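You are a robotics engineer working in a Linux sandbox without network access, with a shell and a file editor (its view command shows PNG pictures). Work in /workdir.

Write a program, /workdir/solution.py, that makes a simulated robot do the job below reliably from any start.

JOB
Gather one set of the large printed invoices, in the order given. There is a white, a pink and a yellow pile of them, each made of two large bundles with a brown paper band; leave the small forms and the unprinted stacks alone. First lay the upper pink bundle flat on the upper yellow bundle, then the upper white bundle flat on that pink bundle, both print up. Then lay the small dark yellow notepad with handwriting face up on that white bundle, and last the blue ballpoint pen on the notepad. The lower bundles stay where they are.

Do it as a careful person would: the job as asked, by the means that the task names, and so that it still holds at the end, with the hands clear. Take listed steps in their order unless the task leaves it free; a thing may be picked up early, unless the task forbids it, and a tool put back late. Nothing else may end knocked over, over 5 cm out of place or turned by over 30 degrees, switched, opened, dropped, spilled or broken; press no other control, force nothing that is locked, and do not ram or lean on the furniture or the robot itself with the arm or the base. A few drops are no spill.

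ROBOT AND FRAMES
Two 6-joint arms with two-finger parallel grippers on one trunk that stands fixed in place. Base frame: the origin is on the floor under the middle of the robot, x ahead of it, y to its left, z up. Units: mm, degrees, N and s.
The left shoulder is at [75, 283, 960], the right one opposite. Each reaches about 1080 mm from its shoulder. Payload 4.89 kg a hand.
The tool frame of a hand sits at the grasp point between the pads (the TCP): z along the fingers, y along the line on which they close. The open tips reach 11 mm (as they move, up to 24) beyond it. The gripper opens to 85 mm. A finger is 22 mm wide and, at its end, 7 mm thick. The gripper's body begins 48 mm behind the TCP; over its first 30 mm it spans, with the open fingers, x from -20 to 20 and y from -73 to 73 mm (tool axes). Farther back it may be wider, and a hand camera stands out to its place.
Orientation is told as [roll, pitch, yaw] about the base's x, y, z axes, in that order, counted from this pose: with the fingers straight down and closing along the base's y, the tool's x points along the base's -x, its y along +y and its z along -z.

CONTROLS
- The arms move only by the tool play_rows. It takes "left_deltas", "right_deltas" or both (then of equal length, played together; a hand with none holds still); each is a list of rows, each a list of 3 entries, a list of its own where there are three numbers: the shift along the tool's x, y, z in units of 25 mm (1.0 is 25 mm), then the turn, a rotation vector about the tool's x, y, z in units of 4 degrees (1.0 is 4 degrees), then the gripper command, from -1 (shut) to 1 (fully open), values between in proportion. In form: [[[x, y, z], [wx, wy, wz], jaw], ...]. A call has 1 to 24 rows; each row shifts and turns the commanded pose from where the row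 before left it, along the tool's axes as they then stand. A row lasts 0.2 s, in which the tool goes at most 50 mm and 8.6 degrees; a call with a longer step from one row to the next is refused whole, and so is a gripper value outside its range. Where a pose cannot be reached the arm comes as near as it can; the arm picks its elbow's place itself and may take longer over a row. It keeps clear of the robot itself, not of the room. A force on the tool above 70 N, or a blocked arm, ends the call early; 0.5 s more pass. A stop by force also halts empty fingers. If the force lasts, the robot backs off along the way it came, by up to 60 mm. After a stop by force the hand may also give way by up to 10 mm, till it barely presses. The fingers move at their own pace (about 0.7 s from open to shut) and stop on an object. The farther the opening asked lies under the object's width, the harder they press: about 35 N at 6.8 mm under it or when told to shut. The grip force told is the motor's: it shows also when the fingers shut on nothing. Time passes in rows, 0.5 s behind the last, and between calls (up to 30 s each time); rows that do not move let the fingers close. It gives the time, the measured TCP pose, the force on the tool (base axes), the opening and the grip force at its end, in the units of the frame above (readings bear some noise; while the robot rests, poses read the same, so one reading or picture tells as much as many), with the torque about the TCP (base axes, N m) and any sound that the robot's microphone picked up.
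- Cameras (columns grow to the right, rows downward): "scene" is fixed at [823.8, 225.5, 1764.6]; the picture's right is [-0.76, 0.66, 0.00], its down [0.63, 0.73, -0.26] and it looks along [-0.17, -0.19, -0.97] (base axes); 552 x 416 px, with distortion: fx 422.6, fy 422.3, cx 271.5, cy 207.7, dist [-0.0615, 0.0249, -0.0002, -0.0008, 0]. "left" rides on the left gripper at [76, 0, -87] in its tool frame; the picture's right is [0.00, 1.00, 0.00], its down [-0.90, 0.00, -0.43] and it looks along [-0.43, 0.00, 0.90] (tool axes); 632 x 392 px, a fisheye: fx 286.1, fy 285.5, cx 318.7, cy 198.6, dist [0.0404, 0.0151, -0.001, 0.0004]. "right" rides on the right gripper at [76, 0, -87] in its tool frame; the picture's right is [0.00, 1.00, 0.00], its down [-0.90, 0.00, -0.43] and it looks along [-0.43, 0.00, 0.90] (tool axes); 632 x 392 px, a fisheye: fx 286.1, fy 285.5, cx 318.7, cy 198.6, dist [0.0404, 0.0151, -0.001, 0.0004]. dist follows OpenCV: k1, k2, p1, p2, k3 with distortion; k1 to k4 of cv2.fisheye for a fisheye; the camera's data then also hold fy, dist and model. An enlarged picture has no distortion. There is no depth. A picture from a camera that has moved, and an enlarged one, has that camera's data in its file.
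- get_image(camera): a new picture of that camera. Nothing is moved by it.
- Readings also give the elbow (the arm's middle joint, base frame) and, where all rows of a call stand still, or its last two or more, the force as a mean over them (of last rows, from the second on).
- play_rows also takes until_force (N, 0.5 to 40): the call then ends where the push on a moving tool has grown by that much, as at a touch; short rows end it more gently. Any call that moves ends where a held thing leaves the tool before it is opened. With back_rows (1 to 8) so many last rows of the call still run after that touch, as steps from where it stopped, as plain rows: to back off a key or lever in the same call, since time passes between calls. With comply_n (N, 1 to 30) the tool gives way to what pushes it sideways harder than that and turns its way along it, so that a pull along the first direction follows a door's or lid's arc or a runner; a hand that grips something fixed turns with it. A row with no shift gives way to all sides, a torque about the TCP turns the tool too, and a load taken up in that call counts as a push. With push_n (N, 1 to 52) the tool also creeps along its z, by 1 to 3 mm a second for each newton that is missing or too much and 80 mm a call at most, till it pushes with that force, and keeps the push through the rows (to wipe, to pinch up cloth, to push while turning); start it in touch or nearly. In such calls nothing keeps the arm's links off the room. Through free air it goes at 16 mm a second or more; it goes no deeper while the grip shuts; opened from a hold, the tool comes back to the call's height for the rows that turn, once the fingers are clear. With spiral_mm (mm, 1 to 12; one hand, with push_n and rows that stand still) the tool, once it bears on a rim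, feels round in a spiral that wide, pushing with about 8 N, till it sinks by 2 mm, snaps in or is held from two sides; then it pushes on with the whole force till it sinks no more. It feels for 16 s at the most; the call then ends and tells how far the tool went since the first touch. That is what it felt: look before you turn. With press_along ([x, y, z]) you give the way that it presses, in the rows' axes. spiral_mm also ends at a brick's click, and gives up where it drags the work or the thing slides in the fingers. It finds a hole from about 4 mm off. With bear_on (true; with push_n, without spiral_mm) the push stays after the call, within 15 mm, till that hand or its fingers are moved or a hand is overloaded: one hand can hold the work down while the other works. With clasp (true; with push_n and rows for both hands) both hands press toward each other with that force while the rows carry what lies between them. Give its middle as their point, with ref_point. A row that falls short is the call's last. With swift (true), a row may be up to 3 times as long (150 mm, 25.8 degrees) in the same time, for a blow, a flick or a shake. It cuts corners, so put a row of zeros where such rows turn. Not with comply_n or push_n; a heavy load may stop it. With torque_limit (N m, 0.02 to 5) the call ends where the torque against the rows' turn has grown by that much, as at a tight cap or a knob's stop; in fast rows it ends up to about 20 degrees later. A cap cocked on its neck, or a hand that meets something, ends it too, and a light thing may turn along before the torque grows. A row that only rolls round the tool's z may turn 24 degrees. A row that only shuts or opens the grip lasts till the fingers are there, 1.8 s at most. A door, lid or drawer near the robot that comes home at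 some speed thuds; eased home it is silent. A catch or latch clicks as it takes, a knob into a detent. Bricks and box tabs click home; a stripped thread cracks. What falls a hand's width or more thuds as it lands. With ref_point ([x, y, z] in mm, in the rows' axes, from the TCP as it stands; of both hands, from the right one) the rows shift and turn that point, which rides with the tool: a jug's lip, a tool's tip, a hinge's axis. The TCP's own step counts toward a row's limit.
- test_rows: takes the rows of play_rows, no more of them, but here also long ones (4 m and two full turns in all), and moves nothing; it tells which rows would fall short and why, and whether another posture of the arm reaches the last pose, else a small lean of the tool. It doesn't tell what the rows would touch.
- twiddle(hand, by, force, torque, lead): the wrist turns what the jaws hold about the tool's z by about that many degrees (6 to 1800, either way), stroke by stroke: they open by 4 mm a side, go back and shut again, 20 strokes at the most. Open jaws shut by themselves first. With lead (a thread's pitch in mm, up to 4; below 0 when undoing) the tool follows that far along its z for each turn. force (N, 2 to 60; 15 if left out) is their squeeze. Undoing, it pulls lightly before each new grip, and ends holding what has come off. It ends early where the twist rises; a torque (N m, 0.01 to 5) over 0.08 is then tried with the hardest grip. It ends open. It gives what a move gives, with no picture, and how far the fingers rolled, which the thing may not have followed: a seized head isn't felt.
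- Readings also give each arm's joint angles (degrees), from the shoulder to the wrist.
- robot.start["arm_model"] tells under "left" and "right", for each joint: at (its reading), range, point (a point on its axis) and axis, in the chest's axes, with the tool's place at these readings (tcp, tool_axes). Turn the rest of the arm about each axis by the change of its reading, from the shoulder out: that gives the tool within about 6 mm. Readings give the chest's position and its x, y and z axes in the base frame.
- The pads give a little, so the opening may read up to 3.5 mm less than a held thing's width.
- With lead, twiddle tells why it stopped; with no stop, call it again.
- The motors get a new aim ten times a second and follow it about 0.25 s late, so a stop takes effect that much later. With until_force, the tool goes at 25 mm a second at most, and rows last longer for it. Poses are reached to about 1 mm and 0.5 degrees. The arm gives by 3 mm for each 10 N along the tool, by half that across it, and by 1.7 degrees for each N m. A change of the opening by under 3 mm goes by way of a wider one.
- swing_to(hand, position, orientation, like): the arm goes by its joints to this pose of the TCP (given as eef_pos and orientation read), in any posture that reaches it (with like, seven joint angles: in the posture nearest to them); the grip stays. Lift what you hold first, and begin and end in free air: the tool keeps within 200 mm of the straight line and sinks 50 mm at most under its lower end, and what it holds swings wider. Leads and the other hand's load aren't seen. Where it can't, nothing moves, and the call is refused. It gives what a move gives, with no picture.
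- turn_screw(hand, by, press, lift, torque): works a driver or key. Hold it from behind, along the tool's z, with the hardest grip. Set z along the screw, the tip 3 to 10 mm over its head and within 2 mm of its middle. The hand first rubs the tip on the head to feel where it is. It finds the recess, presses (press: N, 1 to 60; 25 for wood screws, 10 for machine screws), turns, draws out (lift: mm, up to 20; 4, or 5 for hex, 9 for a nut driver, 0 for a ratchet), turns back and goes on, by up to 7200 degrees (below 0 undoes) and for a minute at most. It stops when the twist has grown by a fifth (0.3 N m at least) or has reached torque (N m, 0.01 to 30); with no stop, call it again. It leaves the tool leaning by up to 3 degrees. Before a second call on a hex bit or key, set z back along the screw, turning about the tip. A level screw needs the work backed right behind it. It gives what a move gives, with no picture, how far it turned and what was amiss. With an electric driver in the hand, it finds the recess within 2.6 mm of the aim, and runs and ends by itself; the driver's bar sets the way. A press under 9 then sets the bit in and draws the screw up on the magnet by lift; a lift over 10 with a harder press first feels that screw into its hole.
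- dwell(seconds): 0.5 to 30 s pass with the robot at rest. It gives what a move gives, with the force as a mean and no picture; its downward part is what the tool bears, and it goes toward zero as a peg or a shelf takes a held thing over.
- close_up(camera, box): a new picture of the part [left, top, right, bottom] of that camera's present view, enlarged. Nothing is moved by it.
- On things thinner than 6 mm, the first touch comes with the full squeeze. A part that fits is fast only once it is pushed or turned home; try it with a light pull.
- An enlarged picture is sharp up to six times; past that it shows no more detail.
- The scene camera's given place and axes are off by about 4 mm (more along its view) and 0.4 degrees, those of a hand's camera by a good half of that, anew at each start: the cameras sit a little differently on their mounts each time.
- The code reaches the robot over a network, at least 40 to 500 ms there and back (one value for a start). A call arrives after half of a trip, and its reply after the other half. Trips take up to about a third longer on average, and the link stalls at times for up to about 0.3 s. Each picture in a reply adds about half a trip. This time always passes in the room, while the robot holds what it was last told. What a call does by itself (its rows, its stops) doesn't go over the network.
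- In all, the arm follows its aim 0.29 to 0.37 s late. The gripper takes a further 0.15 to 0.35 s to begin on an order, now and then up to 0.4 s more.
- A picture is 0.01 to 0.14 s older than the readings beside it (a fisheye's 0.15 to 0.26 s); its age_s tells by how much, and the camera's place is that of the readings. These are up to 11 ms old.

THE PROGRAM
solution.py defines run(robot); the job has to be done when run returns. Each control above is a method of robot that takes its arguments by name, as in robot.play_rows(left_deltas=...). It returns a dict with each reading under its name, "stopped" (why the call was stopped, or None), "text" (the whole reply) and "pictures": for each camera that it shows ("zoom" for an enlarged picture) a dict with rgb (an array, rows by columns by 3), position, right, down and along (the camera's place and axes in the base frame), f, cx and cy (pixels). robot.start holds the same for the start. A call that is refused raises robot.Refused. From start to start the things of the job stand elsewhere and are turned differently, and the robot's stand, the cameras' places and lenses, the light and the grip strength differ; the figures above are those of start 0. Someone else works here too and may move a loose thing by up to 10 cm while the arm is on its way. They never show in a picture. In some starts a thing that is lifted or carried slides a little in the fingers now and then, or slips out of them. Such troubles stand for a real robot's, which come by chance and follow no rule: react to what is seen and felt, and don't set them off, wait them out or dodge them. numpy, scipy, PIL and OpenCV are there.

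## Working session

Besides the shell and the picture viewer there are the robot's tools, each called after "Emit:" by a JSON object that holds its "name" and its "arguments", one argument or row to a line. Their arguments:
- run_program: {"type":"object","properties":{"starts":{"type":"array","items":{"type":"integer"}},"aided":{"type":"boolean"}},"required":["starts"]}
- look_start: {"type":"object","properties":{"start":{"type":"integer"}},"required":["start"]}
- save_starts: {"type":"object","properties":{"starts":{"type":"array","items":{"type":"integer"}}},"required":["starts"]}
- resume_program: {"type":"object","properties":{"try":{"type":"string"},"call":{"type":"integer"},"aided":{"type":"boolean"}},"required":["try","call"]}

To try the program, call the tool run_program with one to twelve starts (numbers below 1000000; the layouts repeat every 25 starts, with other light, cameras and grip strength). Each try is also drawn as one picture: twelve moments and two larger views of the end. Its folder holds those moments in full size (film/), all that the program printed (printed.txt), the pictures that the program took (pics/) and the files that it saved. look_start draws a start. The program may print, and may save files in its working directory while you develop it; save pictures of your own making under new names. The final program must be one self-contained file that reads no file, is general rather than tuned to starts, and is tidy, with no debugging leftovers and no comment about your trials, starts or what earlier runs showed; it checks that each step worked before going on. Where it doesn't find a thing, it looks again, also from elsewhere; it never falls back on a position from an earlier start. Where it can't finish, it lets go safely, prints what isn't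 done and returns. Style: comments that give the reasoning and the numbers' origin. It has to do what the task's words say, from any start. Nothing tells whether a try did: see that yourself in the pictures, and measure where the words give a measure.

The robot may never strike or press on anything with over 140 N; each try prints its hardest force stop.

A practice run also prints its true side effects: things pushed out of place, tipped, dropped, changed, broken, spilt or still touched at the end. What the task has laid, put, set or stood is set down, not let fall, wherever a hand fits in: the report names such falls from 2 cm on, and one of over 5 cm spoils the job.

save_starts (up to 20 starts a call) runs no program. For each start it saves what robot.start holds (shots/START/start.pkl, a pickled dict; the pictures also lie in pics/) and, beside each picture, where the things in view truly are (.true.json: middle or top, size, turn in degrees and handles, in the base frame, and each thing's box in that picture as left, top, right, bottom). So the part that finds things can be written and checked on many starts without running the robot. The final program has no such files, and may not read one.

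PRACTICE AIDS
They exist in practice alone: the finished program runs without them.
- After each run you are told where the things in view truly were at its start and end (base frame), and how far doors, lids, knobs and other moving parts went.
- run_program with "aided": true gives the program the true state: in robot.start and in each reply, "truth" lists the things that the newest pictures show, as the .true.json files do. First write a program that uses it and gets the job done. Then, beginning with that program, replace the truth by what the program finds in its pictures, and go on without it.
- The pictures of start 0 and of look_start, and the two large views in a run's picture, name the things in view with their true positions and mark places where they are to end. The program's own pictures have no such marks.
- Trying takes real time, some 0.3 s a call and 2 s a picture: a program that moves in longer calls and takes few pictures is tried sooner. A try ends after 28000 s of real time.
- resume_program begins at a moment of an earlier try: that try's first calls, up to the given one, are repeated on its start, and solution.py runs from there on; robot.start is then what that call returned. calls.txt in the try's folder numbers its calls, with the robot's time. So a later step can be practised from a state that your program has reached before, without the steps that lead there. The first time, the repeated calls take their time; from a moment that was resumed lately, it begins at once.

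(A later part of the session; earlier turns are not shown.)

```bash
cd /workdir; cat dev/a_job.py
```

```text
# ---------------------------------------------------------------- the job

ATTEMPTS = 8
# Joint angles from the second on. For a level hand the wrist is flipped, to stay above the table.
LEVEL_POSTURE = [10, 0, 110, 90, -90, -90]
DOWN_POSTURE = [10, 0, 90, 100, 90, 0]
SET_STAND_OFF = 34.0        # TCP before a pile's edge at setting down: 24 mm of finger and 10 to spare


@dataclass(frozen=True)
class Handling:
    """How a flat thing is looked at and slid."""
    view: float         # camera distance at which it fills the part of the picture above the fingers
    push: float         # fingertip push that drags it but not what lies under it
    spread: float       # opening for sliding: wide enough to steer it, narrow enough to stay on it
    press_at: float     # how far behind its middle to press, so that it cannot tip over the edge
    jut: float          # how far it is slid out; its middle stays well behind the edge


def handling(kind):
    if kind.banded:
        return Handling(view=450, push=12, spread=85, press_at=0, jut=78)
    return Handling(view=330, push=6, spread=50, press_at=15, jut=40)


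@dataclass(frozen=True)
class Approach:
    """How the level hand comes up to the edge over which a thing juts out."""
    stand_off: float    # TCP before that edge at the pinch, to keep the lower finger off what is below
    opening: float      # opening on the way in
    dips: tuple         # nose-down angles on the way in; they keep the wrist off the robot's stand
    lift: float         # how far the thing is lifted at least
    headroom: float     # carrying height over the place where it goes


# The piles lie at the table's edge, so the hand stays in front of them and can carry low.
AT_A_PILE = Approach(stand_off=44, opening=50, dips=(36, 20), lift=14, headroom=14)
# Farther back the whole hand, some 50 mm in radius, must pass over them.
BEHIND_THE_PILES = Approach(stand_off=37, opening=24, dips=(0, 0), lift=25, headroom=65)


class Job:
    def __init__(self, robot):
        self.robot = robot
        readings = dict(robot.start)
        self.arms = [Arm(robot, readings, hand) for hand in ("left", "right")]
        self.guide, self.carrier = self.arms
        self.picture = None     # the newest picture from a hand
        self.places = {}        # where each thing was last seen, felt or put
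        self.piles = {}         # each pile as it stood at first
        self.left_behind = []   # lower bundles that have come to light; they look like the upper ones
        self.supports = []      # the flat things that others can lie on, with their heights
        self.tried_grips = []   # where the pen has been gripped so far
        self.kept_off = None    # the arm that last tried for the pen and did not get down to it
        self.set_down = None    # the thing last set down; one that only fell into its place is laid again

    # ------------------------------------------------------------ moving about

    def parking_pose(self, arm, level):
        """The guide waits straight ahead of its shoulder, whose housing is then least in the way of
        a level hand. The other arm waits turned outward, clear of all the guide's views."""
        azimuth = 0.0 if arm is self.guide else 40.0 * arm.sign
        position = arm.base + turn("z", azimuth) @ np.array([500.0, -60.0 * arm.sign, 150.0])
        return position, arm.lying_level(azimuth, 45) if level else pointing_down(azimuth)

    def park(self, arm):
        arm.travel(*self.parking_pose(arm, arm.is_level))

    def set_posture(self, arm, level):
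        self.park(arm)
        if arm.is_level != level:
            like = [arm.read("joint angles")[0]] + (LEVEL_POSTURE if level else DOWN_POSTURE)
            arm.swing(*self.parking_pose(arm, level), like)
            arm.is_level = level

    def make_guide(self, arm):
        if arm is not self.guide:
            self.set_posture(arm, level=False)
            self.guide, self.carrier = self.carrier, self.guide
            self.park(self.carrier)

    def check_hold(self, arm, kind):
        """The pads give by up to 3.5 mm."""
        if not kind.thickness - 3.5 < arm.read("grip_width") < kind.thickness + 4:
            raise Trouble(f"the {kind.name} is not in the hand")

    def pinch(self, arm, kind):
        self.set_down = None
        arm.set_jaws(0.0)
        self.check_hold(arm, kind)

    def withdraw(self):
        """After a mishap: set down what a hand still holds, let go and get clear."""
        for arm in self.arms:
            try:
                if arm.opening == 0:
                    if arm.read("grip_width") > 2:
                        arm.feel(arm.aim - UP * 130, 5.0)
                    arm.set_jaws(30.0)
                if arm.is_level and arm.aim[2] < TRAVEL_HEIGHT - 20:
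                    azimuth = bearing(arm.aim_axes[:, 2])
                    dipped = arm.lying_level(azimuth, AT_A_PILE.dips[0])
                    arm.move(arm.aim - heading(azimuth) * 55 + UP * 8, dipped, opening=50.0, speed=60)
            except Trouble as trouble:
                print(trouble)
            try:
                arm.move(flat(arm.aim) + UP * max(arm.aim[2], TRAVEL_HEIGHT), speed=100)
                self.park(arm)
            except Trouble as trouble:
                print(trouble)

    # ------------------------------------------------------------ looking

    def snap(self, camera):
        return Picture(order(self.robot, "get_image", camera=camera)["pictures"][camera], camera != "scene")

    def look(self, point, distance, roll=0.0):
        """Picture a point with the guide's camera, from as nearly above as the arm's reach allows.
        The point is put 10 degrees off the tool's axis, midway between the fingers and the
        picture's upper edge."""
        arm = self.guide
        for tilt in range(0, 60, 5):
            axes = pointing_down(arm.toward(point), tilt) @ turn("z", roll)
            position = point - axes @ (turn("y", -10) @ UP * distance + CAMERA_ON_HAND)
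            if arm.reaches(position, axes):
                arm.travel(position, axes, min(TRAVEL_HEIGHT, position[2]), opening=85.0)
                self.picture = self.snap(arm.hand)
                return self.picture
        raise Trouble(f"the {arm.hand} hand cannot look at {np.round(point)}")

    def spot(self, picture, kind, centre, radius):
        """The thing near a point in one picture, or None."""
        if kind is PEN:
            pen = find_pen(picture, flat(centre) + UP * self.pen_height(centre), radius)
            return pen and replace(pen, top=picture.at_height(pen.top, self.pen_height(pen.top)))
        for slab in find_slabs(picture, kind, centre, radius):
            if not any(norm(flat(slab.top - lower.top)) < 20 and slab.top[2] < lower.top[2] + 7
                       for lower in self.left_behind):
                return slab
        return None

    def places_to_look(self, kind):
        """Points to look at, each with a roll of the hand: where the thing was last, also from two
        other sides (glare and what hides it change), where the scene camera sees it, then all
        over the desk."""
        last = self.places.get(kind)
        if last:
            yield from ((last.top, roll) for roll in (0, 60, -60))
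        self.park(self.guide)
        scene = self.snap("scene")
        sure = self.spot(scene, kind, WORK_MIDDLE, 600)
        if sure:
            yield from ((sure.top, roll) for roll in (0, 60))
        elif kind is not PEN:
            yield from ((slab.top, 0) for _, slab in likely_slabs(scene, kind, WORK_MIDDLE, 600)[:2])
        for roll in (0, 70):
            for y in (130, -130, 390, -390):
                for x in (130, -100):
                    yield WORK_MIDDLE + np.array([x, y, 0]), roll

    def locate(self, kind):
        """Find the thing with the guide's camera, and look again until it is where the look was aimed."""
        distance = handling(kind).view
        for point, roll in self.places_to_look(kind):
            try:
                found = self.spot(self.look(point, distance, roll), kind, point, 190)
                for _ in range(3):
                    if found and norm(found.top - point) > 20:
                        point = found.top
                        found = self.spot(self.look(point, distance, roll), kind, point, 130)
            except Trouble as trouble:
                print(trouble)
                continue
            if found:
                self.places[kind] = found
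                return found
        raise Trouble(f"the {kind.name} is nowhere to be seen")

    def survey(self):
        """Find the three piles and share out the work between the arms."""
        first_picture = Picture(self.robot.start["pictures"]["scene"], False)
        for arm in self.arms:
            self.park(arm)
        for kind in (WHITE, YELLOW, PINK):
            self.places[kind] = self.piles[kind] = (self.spot(first_picture, kind, WORK_MIDDLE, 600)
                                                    or self.locate(kind))
        # A level hand cannot work close to its own shoulder, so the farther arm carries.
        self.make_guide(self.arms[int(self.piles[WHITE].top[1] + self.piles[YELLOW].top[1] < 0)])
        self.set_posture(self.carrier, level=True)
        for kind in (WHITE, PINK, YELLOW):
            # The scene camera is good to 20 mm. Beyond that, the upper bundle has been moved since
            # and no longer tells where its pile is.
            if norm(flat(self.locate(kind).top - self.piles[kind].top)) < 30:
                self.piles[kind] = self.places[kind]
            else:
                self.piles[kind] = self.piles[kind].at_height(self.places[kind].top[2])
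        self.supports = [self.places[YELLOW]]

    # ------------------------------------------------------------ bundles and notepad

    def slide(self, kind, slab, goal, seen_twice=False):
        """Drag the thing toward the goal with two fingertips. Returns it as it is then seen to lie."""
        arm, way = self.guide, handling(kind)
        start = slab.top + slab.axis * way.press_at
        end = flat(goal.top) + UP * start[2] + goal.axis * way.press_at
        end += (end - start) * 2 / max(norm(end - start), 10)       # the arm's give costs 2 mm
        for tilt in range(0, 50, 5):
            axes = pointing_down(arm.toward(start), tilt)
            # A tilted finger, 22 mm wide, touches with a corner.
            offset = UP * 11 * np.sin(np.radians(tilt)) - axes[:, 2] * tip_reach(way.spread)
            if all(arm.reaches(point + offset + UP * up, axes) for point in (start, end) for up in (0, 170)):
                break
        arm.travel(start + offset + UP * 32, axes, opening=way.spread, exact=True)
        if not arm.feel(start + offset - UP * 24, 3.0, speed=25):
            raise Trouble(f"the fingers did not meet the {kind.name}")
        height = (arm.position - offset)[2]
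        # If it has been moved since the look, the planned stroke might drag it over the edge.
        if not seen_twice and has_moved(self.picture, self.snap(arm.hand), slab.at_height(height)):
            arm.move(arm.aim + UP * 25, speed=100)
            seen = self.locate(kind)
            return seen if norm(flat(seen.top - slab.top)) > 10 else self.slide(kind, seen, goal, seen_twice=True)
        arm.aim = flat(start + offset) + UP * arm.position[2]
        twist = turn("z", wrap(goal.yaw - slab.yaw, 180))
        arm.rub(flat(end + twist @ offset) + UP * arm.aim[2], twist @ axes, way.push)
        self.places[kind] = goal.at_height(height)
        arm.move(arm.aim + UP * 25, speed=100)
        # The felt height is better than the seen one, and in a slanted view it betters the place too.
        slab = self.locate(kind)
        if abs(slab.top[2] - height) < 12:
            self.places[kind] = replace(slab, top=self.picture.at_height(slab.top, height))
        return self.places[kind]

    def support_of(self, kind, slab):
        """What the thing lies on, over whose front edge it can be made to jut out, and the approach."""
        if kind is NOTEPAD:
            for stack in find_slabs(self.picture, BLANK_STACK, slab.top - UP * kind.thickness, 190, 0):
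                if stack.covers(slab.top):
                    return stack, BEHIND_THE_PILES
        pile = min(self.piles.values(), key=lambda pile: norm(flat(pile.top - slab.top)))
        # A thing that has slipped from the hand may lie across the gap between two piles.
        if not replace(pile, width=pile.width + 80).covers(slab.top):
            raise Trouble(f"the {kind.name} lies where no finger can get under it")
        return pile, AT_A_PILE

    def slide_out(self, kind, slab):
        """Make the thing jut out toward the robot. Returns it, how far it juts out, and the approach."""
        way, (support, _) = handling(kind), self.support_of(kind, slab)
        for _ in range(4):
            # Square to the edge, and within the support's width.
            play = (support.width - kind.width) / 2 + 5
            aside = np.clip((slab.top - support.top) @ support.side, -play, play)
            top = support.front + support.side * aside + support.axis * (kind.depth / 2 - way.jut)
            slab = self.slide(kind, slab, replace(slab, top=top, yaw=support.yaw))
            support, approach = self.support_of(kind, slab)
            jut = (support.front - slab.front) @ support.axis
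            if abs(jut - way.jut) < 0.12 * way.jut and abs(wrap(slab.yaw - support.yaw, 180)) < 4:
                lower = support.at_height(slab.top[2] - kind.thickness)
                if not any(other.covers(lower.top) for other in self.supports):
                    self.supports.append(lower)
                    self.left_behind += [lower] * kind.banded
                return slab, jut, approach
        raise Trouble(f"the {kind.name} does not slide out")

    def way_in(self, grip, yaw, slant, depth, dips):
        """Three poses of the level hand, from clear of an edge to a grip that deep behind it."""
        arm, azimuth = self.carrier, yaw + slant
        back = heading(azimuth) / np.cos(np.radians(slant))
        # The tips reach 24 mm beyond the TCP. A dipped hand has drawn the lower one back already,
        # but must rise to keep the upper one off the paper.
        clear = grip - back * (depth + 24) + UP * 8 if dips[0] else grip - back * (depth + 40)
        return [(clear, arm.lying_level(azimuth, dips[0])),
                (grip - back * 8, arm.lying_level(azimuth, dips[1])), (grip, arm.lying_level(azimuth))]

    def plan_carry(self, grip, release, yaws, depth, height, way):
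        """The level hand's slant, its way in to the grip and its way out from the release. Coming
        in from the arm's own side keeps the wrist off its singular pose and off the robot's
        stand; a plan that would also work 6 mm nearer to the robot is preferred."""
        arm = self.carrier
        at = lambda pose, z: (flat(pose[0]) + UP * z, pose[1])
        for margins, slant in product(((6, 0), (0,)), -arm.sign * np.array([15, 25, 30, 20, 35, 0])):
            inward = self.way_in(grip, yaws[0], slant, depth, way.dips)
            outward = self.way_in(release, yaws[1], slant, depth, AT_A_PILE.dips)[::-1]
            path = [at(inward[0], TRAVEL_HEIGHT), *inward, at(inward[2], height),
                    at(outward[0], height), *outward, at(outward[2], TRAVEL_HEIGHT)]
            if all(arm.can_follow([(position - heading(0) * margin, axes) for position, axes in path])
                   for margin in margins):
                return slant, inward, outward
        raise Trouble("the level hand has no way to carry")

    def carry(self, kind, slab, jut, way, target):
        """Pinch the part that juts out, and set the thing down on the target, jutting out again."""
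        arm = self.carrier
        depth = jut - way.stand_off
        grip = slab.front + slab.axis * depth - UP * kind.thickness / 2
        release = target.front - target.axis * SET_STAND_OFF + UP * kind.thickness / 2
        height = max(grip[2] + way.lift, release[2] + way.headroom)
        self.park(self.guide)
        slant, inward, outward = self.plan_carry(grip, release, (slab.yaw, target.yaw), depth, height, way)

        arm.travel(*inward[0], opening=way.opening, exact=True)
        if arm.feel(inward[1][0], 6.0, inward[1][1], speed=25) or arm.feel(grip, 6.0, inward[2][1], speed=25):
            if norm(arm.position - grip) > 6:
                raise Trouble(f"something is in the way at the {kind.name}")
            arm.move(flat(arm.aim - slab.axis * 2) + UP * grip[2], inward[2][1], speed=25)
        self.pinch(arm, kind)
        try:
            arm.move(flat(grip) + UP * height, inward[2][1], speed=40, exact=True)
            arm.move(flat(release) + UP * height, outward[0][1], speed=100)
            arm.move(release + UP * 8, speed=40, exact=True)
            self.check_hold(arm, kind)
            if not arm.feel(release - UP * 14, 5.0, speed=12):
                raise Trouble(f"there is nothing under the {kind.name} to set it on")
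        finally:
            yaw = bearing(arm.axes[:, 2]) - slant
            top = arm.position + heading(yaw) * (kind.depth / 2 - depth) + UP * kind.thickness / 2
            self.places[kind] = replace(slab, top=top, yaw=yaw)
        self.set_down = kind
        arm.set_jaws(30.0)
        lift = UP * (arm.aim[2] - release[2])
        arm.follow([(position + lift, axes) for position, axes in outward[1:]], opening=50.0, speed=60)
        self.park(arm)

    def slide_home(self, kind, slab, target):
        """Square the thing on the target, and check that it lies directly on it."""
        for _ in range(4):
            if norm(flat(slab.top - target.top)) < 5 and abs(wrap(slab.yaw - target.yaw, 180)) < 2.5:
                break
            slab = self.slide(kind, slab, replace(slab, top=target.top, yaw=target.yaw))
        if norm(flat(slab.top - target.top)) > 15 or abs(slab.top[2] - kind.thickness - target.top[2]) > 8:
            raise Trouble(f"the {kind.name} does not lie flat and square")

    def lay_flat(self, kind, under):
        target = self.places[under]
        slab = self.locate(kind)
        if self.set_down is not kind or not target.covers(slab.top):
            self.carry(kind, *self.slide_out(kind, slab), target)
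            slab = self.locate(kind)
        self.slide_home(kind, slab, target)
        self.supports.append(self.places[kind])

    # ------------------------------------------------------------ the pen

    def pen_height(self, point):
        """Height of the axis of a pen that lies at the point."""
        table = np.mean([lower.top[2] for lower in self.left_behind]) - PINK.thickness
        return max([table] + [slab.top[2] for slab in self.supports if slab.covers(point)]) + PEN.thickness / 2

    def inspect_pen(self):
        """Look from three sides. That shows the room round the pen, and the errors of the camera's
        mount, which turn with the hand, largely cancel in the mean."""
        pen = self.locate(PEN)
        pictures, sightings = [self.picture], [pen]
        for roll in (-80, 80):
            pictures.append(self.look(pen.top, 250, roll))
            sightings.append(self.spot(self.picture, PEN, pen.top, 30))
        sightings = [seen for seen in sightings if seen and norm(seen.top - pen.top) < 10]
        pen = replace(pen, top=np.mean([seen.top for seen in sightings], axis=0),
                      yaw=pen.yaw + np.mean([wrap(seen.yaw - pen.yaw, 180) for seen in sightings]))
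        return pen, Room(pictures, pen, self.supports)

    def pen_release(self, along, tilt, notepad, height):
        """The pose that lays a pen so held on the notepad's middle, as nearly lengthwise as the
        arm reaches, or None."""
        for askew, lean, end in product((0, 10, -10, 20, -20, 30, -30, 40, -40), (0, 12, -12), (90, -90)):
            pen = Slab(notepad.top + UP * PEN.thickness / 2, notepad.yaw + end + askew, PEN.depth, PEN.width)
            position, axes = pen_grip(pen, along, tilt, lean)
            if self.guide.reaches(flat(position) + UP * height, axes):
                return position, axes
        return None

    def pen_grips(self, pen, room, height):
        """The grips in reach as (cost, pose, along, tilt), the one with the most room first. Where
        there is room anyway, an upright grip near the middle is preferred. Beyond 40 mm from the
        middle a pad may pinch the conical tip and shoot the pen away; beyond a lean of 12 degrees
        the upper finger would no longer reach below the pen's widest part."""
        grips = []
        for end, along, tilt, lean in product((0, 180), range(-40, 41, 8), range(-40, 41, 5), (0, 6, -6, 12, -12)):
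            position, axes = pen_grip(replace(pen, yaw=pen.yaw + end), along, tilt, lean)
            if self.guide.reaches(flat(position) + UP * height, axes):
                cost = room.crowding(position, axes) + 0.003 * abs(along) + 0.002 * abs(tilt) + 0.002 * lean ** 2
                cost += sum(np.exp(-norm(position - tried) / 12) for tried in self.tried_grips) / 4
                grips.append((cost, (position, axes), along, tilt))
        return sorted(grips, key=lambda grip: grip[0])

    def pen_route(self, grip, release, notepad, height):
        """Up, over the flat piles to 250 mm beside the notepad, and from there down a slope. A pen
        that slips on that way lands where it can be picked up, and does not fall far onto the stack."""
        position, axes = release
        beside = position + notepad.side * np.clip((grip[0] - position) @ notepad.side, -250, 250)
        return self.guide.route(grip, (flat(beside) + UP * height, axes), height) + [(position + UP * 10, axes)]

    def plan_pen(self, pen, room, notepad, height):
        """The best grip from which the arm gets to the notepad, and its release."""
        arm = self.guide
        for _, grip, along, tilt in self.pen_grips(pen, room, height)[:200]:
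            release = self.pen_release(along, tilt, notepad, height)
            if release and arm.can_follow(arm.route((arm.aim, arm.aim_axes), grip, height)
                                          + self.pen_route(grip, release, notepad, height)):
                return grip, release
        raise Trouble("the hand cannot reach both the pen and the notepad")

    def plan_nudge(self, pen, room, height):
        """The stroke that leads to the best grip, up to 20 mm aside and 120 mm lengthwise, with the
        pose for pressing on the pen's crest; or None where no stroke promises a better grip."""
        def cost_after(stroke):
            grips = self.pen_grips(replace(pen, top=pen.top + stroke), room, height)
            return grips[0][0] if grips else np.inf

        length, parts = plane(pen.top, pen.yaw, PEN.depth / 2, 0, 5.0), np.linspace(0.5, 1, 5)[:, None]
        plans = [(cost_after(0) - 0.1, None)]
        for along, aside in product(range(-120, 121, 40), range(-20, 21, 10)):
            stroke = pen.axis * along + pen.side * aside
            press = (room.clearance(length + parts * stroke).min() >= 3     # it may graze a wall
                     and self.pen_press(pen, stroke, room, height))
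            if press:
                plans.append((cost_after(stroke) + 0.002 * norm(stroke), (stroke, *press)))
        return min(plans, key=lambda plan: plan[0])[1]

    def pen_press(self, pen, stroke, room, height):
        """The pose with the most room for pressing on the pen through a stroke, or None. Turned
        across the pen, the hand is 40 mm wide, not 130, so it gets in close beside a wall."""
        # Aside, the pen rolls half as far as the finger goes, so it begins ahead of the fingertip's middle.
        crest = pen.top + UP * PEN.thickness - pen.side * (stroke @ pen.side) / 5
        presses = []
        for end, tilt, lean in product((90, -90), (-10, 0, 10), range(-35, 36, 5)):
            position, axes = pen_grip(replace(pen, top=crest, yaw=pen.yaw + end), 0, tilt, lean)
            if all(self.guide.reaches(flat(position + stroke * part) + UP * height, axes) for part in (0, 1)):
                gap = min(room.gaps(position + stroke * part, axes).min() for part in (0, 0.25, 0.5, 0.75, 1))
                if gap > 0:
                    presses.append((0.1 * (abs(lean) + abs(tilt)) - min(gap, 12), (position, axes)))
        return min(presses, key=lambda press: press[0])[1] if presses else None

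    def nudge_pen(self, stroke, position, axes, height):
        """Move the pen under the shut fingertips. It is 10 mm thick: a touch 5 mm early is
        something else, and 8 mm late the fingers have missed it."""
        arm = self.guide
        arm.travel(flat(position) + UP * height, axes, height, opening=4.0, exact=True)
        if arm.feel(position - UP * 10, 2.5, speed=25) and -8 < arm.position[2] - position[2] < 5:
            arm.aim = flat(position) + UP * arm.position[2]
            arm.rub(arm.aim + stroke, axes, 4.0)
        arm.move(flat(arm.aim) + UP * height, speed=60)

    def take_pen(self, position, axes, height):
        arm = self.guide
        self.tried_grips.append(position)       # should the step be begun again, another grip is tried
        arm.travel(flat(position) + UP * height, axes, height, opening=PEN_OPENING, exact=True)
        arm.feel(position - UP * 5, 3.0, speed=25)
        if arm.position[2] > position[2] + 5:
            raise Trouble("the fingers do not get down to the pen")
        self.kept_off = None
        # The lower finger of a leaning hand rises as it shuts by 5 mm; the hand follows it down.
        arm.aim = flat(position) + UP * (arm.position[2] - 5 * abs(axes[2, 1]))
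        self.pinch(arm, PEN)

    def carry_pen(self, pen, route, release):
        """Bring the pen to the notepad and set it down. It weighs too little to be felt, so the
        camera checks that it stays level: a hanging end would plough the stack away. At 9 degrees
        an end hangs 17 mm low at most, half the room that the slope leaves it."""
        arm, (lift, *over, slope) = self.guide, route
        gripped, position, axes = self.snap(arm.hand), arm.position, arm.axes
        tips = position + axes[:, 2] * tip_reach(PEN.width)
        try:
            for poses, speed in (([lift], 60), (over, 130)):
                arm.follow(poses, speed=speed)
                self.check_hold(arm, PEN)
                if abs(pen_tipping(gripped, self.snap(arm.hand), pen, tips, axes[:, 1])) >= 9:
                    raise Trouble("the pen has tipped in the fingers")
            arm.move(*slope, speed=130, exact=True)
            self.check_hold(arm, PEN)
            if not arm.feel(release[0] - UP * 8, 2.5, speed=12):
                raise Trouble("there is nothing under the pen to set it on")
        finally:
            middle = arm.position + arm.axes @ axes.T @ (pen.top - position)
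            self.places[PEN] = replace(pen, top=flat(middle) + UP * self.pen_height(middle))
        self.set_down = PEN
        arm.aim = arm.aim + UP      # eases the push, so that the opening fingers do not scrape
        arm.set_jaws(30.0)
        arm.move(arm.aim + UP * 60, speed=60)

    def pen_is_laid(self, pen, notepad):
        return notepad.covers(pen.top, -25) and notepad.covers([pen.front, 2 * pen.top - pen.front], 12).all()

    def lay_pen(self, _, under):
        notepad, pen = self.places[under], self.locate(PEN)
        if self.set_down is PEN and self.pen_is_laid(pen, notepad):
            return
        # The pen goes in one hand all the way. Take the arm whose longer reach is the shorter,
        # unless that one has just failed to get down to the pen.
        arm = min((arm for arm in self.arms if arm is not self.kept_off),
                  key=lambda arm: max(norm(flat(end.top - arm.base)) for end in (pen, notepad)))
        self.kept_off = arm
        self.make_guide(arm)
        # The tips reach 24 mm beyond the TCP; they keep 25 mm over all that the pen may swing across.
        height = 49 + max(slab.top[2] for slab in self.supports
                          if slab.covers(notepad.top) or slab.covers(pen.top, 120))
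        for nudges_left in (4, 3, 2, 1, 0):
            pen, room = self.inspect_pen()
            grip, release = self.plan_pen(pen, room, notepad, height)
            # The fingers need their opening's 5 mm a side, and the camera may be 3 mm off.
            nudge = nudges_left and room.gaps(*grip).min() < 8 and self.plan_nudge(pen, room, height)
            if not nudge:
                break
            self.nudge_pen(*nudge, height)
        self.take_pen(*grip, height)
        self.carry_pen(pen, self.pen_route(grip, release, notepad, height), release)
        if not self.pen_is_laid(self.locate(PEN), self.locate(under)):
            raise Trouble("the pen does not lie on the notepad")

    # ------------------------------------------------------------ all together

    def persist(self, action, *arguments):
        """Each step begins by looking, so after a mishap it can simply be begun again."""
        for _ in range(ATTEMPTS):
            try:
                return action(*arguments)
            except Trouble as trouble:
                print(trouble)
                self.withdraw()
        raise Trouble(f"no success in {ATTEMPTS} attempts")


def run(robot):
    job = Job(robot)
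    steps = [(job.lay_flat, PINK, YELLOW), (job.lay_flat, WHITE, PINK),
             (job.lay_flat, NOTEPAD, WHITE), (job.lay_pen, PEN, NOTEPAD)]
    try:
        job.persist(job.survey)
        while steps:
            job.persist(*steps[0])
            steps.pop(0)
        job.withdraw()
        print("The set is gathered.")
    except Trouble as trouble:
        print(f"Stopped: {trouble}. Not done:",
              "; ".join(f"{kind.name} on {under.name}" for _, kind, under in steps))
```

```bash
cd /workdir; cat dev/a_pen.py
```

```text
# ---------------------------------------------------------------- the pen and the room round it

PEN = Kind("pen", (), 137, 10, 10)      # its slab is the level plane through its axis
PEN_OPENING = 20.0          # leaves 5 mm a side, twice the hand camera's usual error


def pen_poses(picture, centre, yaws, radius, step):
    """For each yaw the best place for the pen, with how well it matches. From its middle, the
    pale blue barrel runs from -52 to 19 mm, a yellow ring to 41 and the deep blue end to 68.
    Each blue part must be bluer than the ground on both sides of it."""
    for yaw in yaws:
        points = plane(centre, yaw, radius + 70, radius + 20, step)
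        rgb, seen = picture.sample(points)
        red, blue, _ = tints(rgb)
        blueness = np.maximum(blue - red + 0.1, 0) * seen
        score = np.minimum(box_mean(np.maximum(-blue, 0), step, 18, 8, 30) / 0.3, 1) ** 2
        for along, length, contrast in ((-35, 34, 0.3), (0, 34, 0.3), (55, 26, 1.0)):
            strips = [box_mean(blueness, step, length, 8, along, across) for across in (0, -12, 12)]
            score *= np.maximum(strips[0] - np.maximum(strips[1], strips[2]), 0) / contrast
        best = np.unravel_index(score.argmax(), score.shape)
        yield score[best] ** (1 / 3), Slab(points[best], yaw, PEN.depth, PEN.width)


def find_pen(picture, centre, radius):
    """The pen within about the radius of a point at the height of its axis, or None."""
    _, pen = max(pen_poses(picture, centre, range(-180, 180, 5), radius, 2.5), key=lambda pair: pair[0])
    score, pen = max(pen_poses(picture, pen.top, pen.yaw + np.arange(-6, 6.1), 8, 0.7), key=lambda pair: pair[0])
    return pen if score > 0.3 else None


def bare_ground(picture, pen, points, step):
    """Which grid points show the pen or the smooth ground that is all of a piece with that round it."""
    rgb, seen = picture.sample(points)
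    colours = ndimage.gaussian_filter(np.dstack(tints(rgb)), (1.2 / step, 1.2 / step, 0))
    on_pen = pen.covers(points, 6)
    beside = pen.covers(points, 16) & ~on_pen
    usual = np.median(colours[beside], axis=0)
    slope = np.linalg.norm(np.gradient(colours * [3, 3, 1], step, axis=(0, 1)), axis=(0, -1))
    alike = seen & (np.abs(colours - usual) < [0.08, 0.12, 0.9]).all(axis=-1) & (slope < 0.035)
    labels, _ = ndimage.label(ndimage.binary_opening(alike, iterations=2))
    ground = np.isin(labels, labels[beside]) & (labels > 0)
    # The slope test eats some 2 mm off the ground along each edge; give that back.
    return ndimage.binary_dilation(ground, iterations=round(2 / step)) | on_pen


# The nearly shut hand in tool axes, from the middle of its fingertips, as level sections of 7 x 7
# points: (x of the middle, distance back, half size along x and y). The last is the camera.
HAND = np.array([[(middle + x * half_x, y * half_y, -back) for x, y in product(np.linspace(-1, 1, 7), repeat=2)]
                 for middle, back, half_x, half_y in
                 [(0, 0, 11, 17), (0, 19, 14, 22), (0, 37, 16, 22), (0, 50, 20, 41), (0, 62, 20, 49),
                  (0, 74, 20, 57), (0, 87, 20, 65), (0, 102, 38, 65), (76, 95, 25, 25)]])


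class Room:
    """The free space round the pen. A point is free if some camera saw bare ground through it;
    all else counts as solid, up to the height of the tallest thing known."""
    STEP, HALF = 3.0, 180.0

    def __init__(self, pictures, pen, known):
        floor = pen.top[2] - PEN.thickness / 2
        centre = flat(pen.top) + UP * floor
        columns = plane(centre, 0, self.HALF, self.HALF, self.STEP)
        levels = np.arange(0, 150, self.STEP)
        voxels = columns[:, :, None] + levels[:, None] * UP
        free = np.zeros(voxels.shape[:3], bool)
        fine, wide = 1.0, 300.0
        for picture in pictures:
            ground = bare_ground(picture, pen, plane(centre, 0, wide, wide, fine), fine)
            cells = (picture.at_height(voxels, floor) - centre + wide) / fine
            free |= ndimage.map_coordinates(ground, [cells[..., 0], cells[..., 1]], order=0)
        tallest = max(slab.top[2] for slab in known) - floor + 5
        heights = np.minimum(np.cumprod(~free, axis=2).sum(axis=2) * self.STEP, tallest)
        for slab in sorted(known, key=lambda slab: slab.top[2]):
            heights[slab.covers(columns, 4)] = slab.top[2] - floor
        solid = levels + self.STEP / 2 < heights[..., None]
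        self.origin = voxels[0, 0, 0]
        self.distance = (ndimage.distance_transform_edt(~solid, self.STEP)
                         - ndimage.distance_transform_edt(solid, self.STEP))

    def clearance(self, points):
        """How far points are from anything solid; below 0 inside it."""
        cells = np.moveaxis(points - self.origin, -1, 0) / self.STEP
        return ndimage.map_coordinates(self.distance, cells, order=1, mode="nearest")

    def gaps(self, position, axes):
        """The clearance of each section of the hand."""
        return self.clearance(position + axes[:, 2] * tip_reach(PEN.width) + HAND @ axes.T).min(axis=1)

    def crowding(self, position, axes):
        """How tight the room is for the hand: each of its sections adds 1 where it touches
        something, a tenth at 12 mm from it, and steeply more where it reaches into it."""
        return float(np.exp(-self.gaps(position, axes) / 5).sum())


def pen_grip(pen, along, tilt, lean):
    """TCP pose that pinches the pen that far from its middle, tilted along the pen and leaning
    round it, with the lowest corner of the fingertips (22 mm wide, 24 across both) on the ground."""
    rolled = Rotation.from_rotvec(pen.axis * lean, degrees=True).as_matrix()
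    axes = rolled @ pointing_down(pen.yaw, tilt)
    rise = 11 * abs(axes[2, 0]) + 12 * abs(axes[2, 1]) - PEN.thickness / 2
    tips = pen.top + pen.axis * along + rolled[:, 2] * rise / rolled[2, 2]
    return tips - axes[:, 2] * tip_reach(PEN.width), axes


def pen_tipping(before, after, pen, tips, hinge):
    """By what angle the pen has turned between two pictures from the hand that holds it. It can
    only turn about the hinge, the line between the fingertips. The right angle is the one at which
    its ring and its two ends lie along it as they did. The part in the fingers' shade is left out."""
    strip = plane(pen.top, pen.yaw, PEN.depth / 2 + 12, 4, 1.0) - tips
    lit = np.abs(strip[:, 0] @ pen.axis) > 18

    def parts(picture, angle):
        points = tips + strip @ Rotation.from_rotvec(hinge * angle, degrees=True).as_matrix().T
        rgb, _ = picture.sample(picture.position + (points - before.position) @ before.frame.T @ picture.frame)
        red, blue, _ = tints(cv2.blur(rgb, (3, 3))[lit])
        # Each limit lies just beyond the tint of any paper. The clip may glare, so the ring wins over it.
        ring_pale_deep = [(-blue - 0.8) / 0.3, (blue - red - 0.1) / 0.1, (blue - 0.3) / 0.3]
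        return np.clip(np.maximum(ring_pale_deep, ring_pale_deep[0]), 0, 1).max(axis=2)

    first = parts(before, 0)
    return min(range(-60, 61, 3), key=lambda angle: ((parts(after, angle) - first) ** 2).sum() + 0.1 * abs(angle))
```

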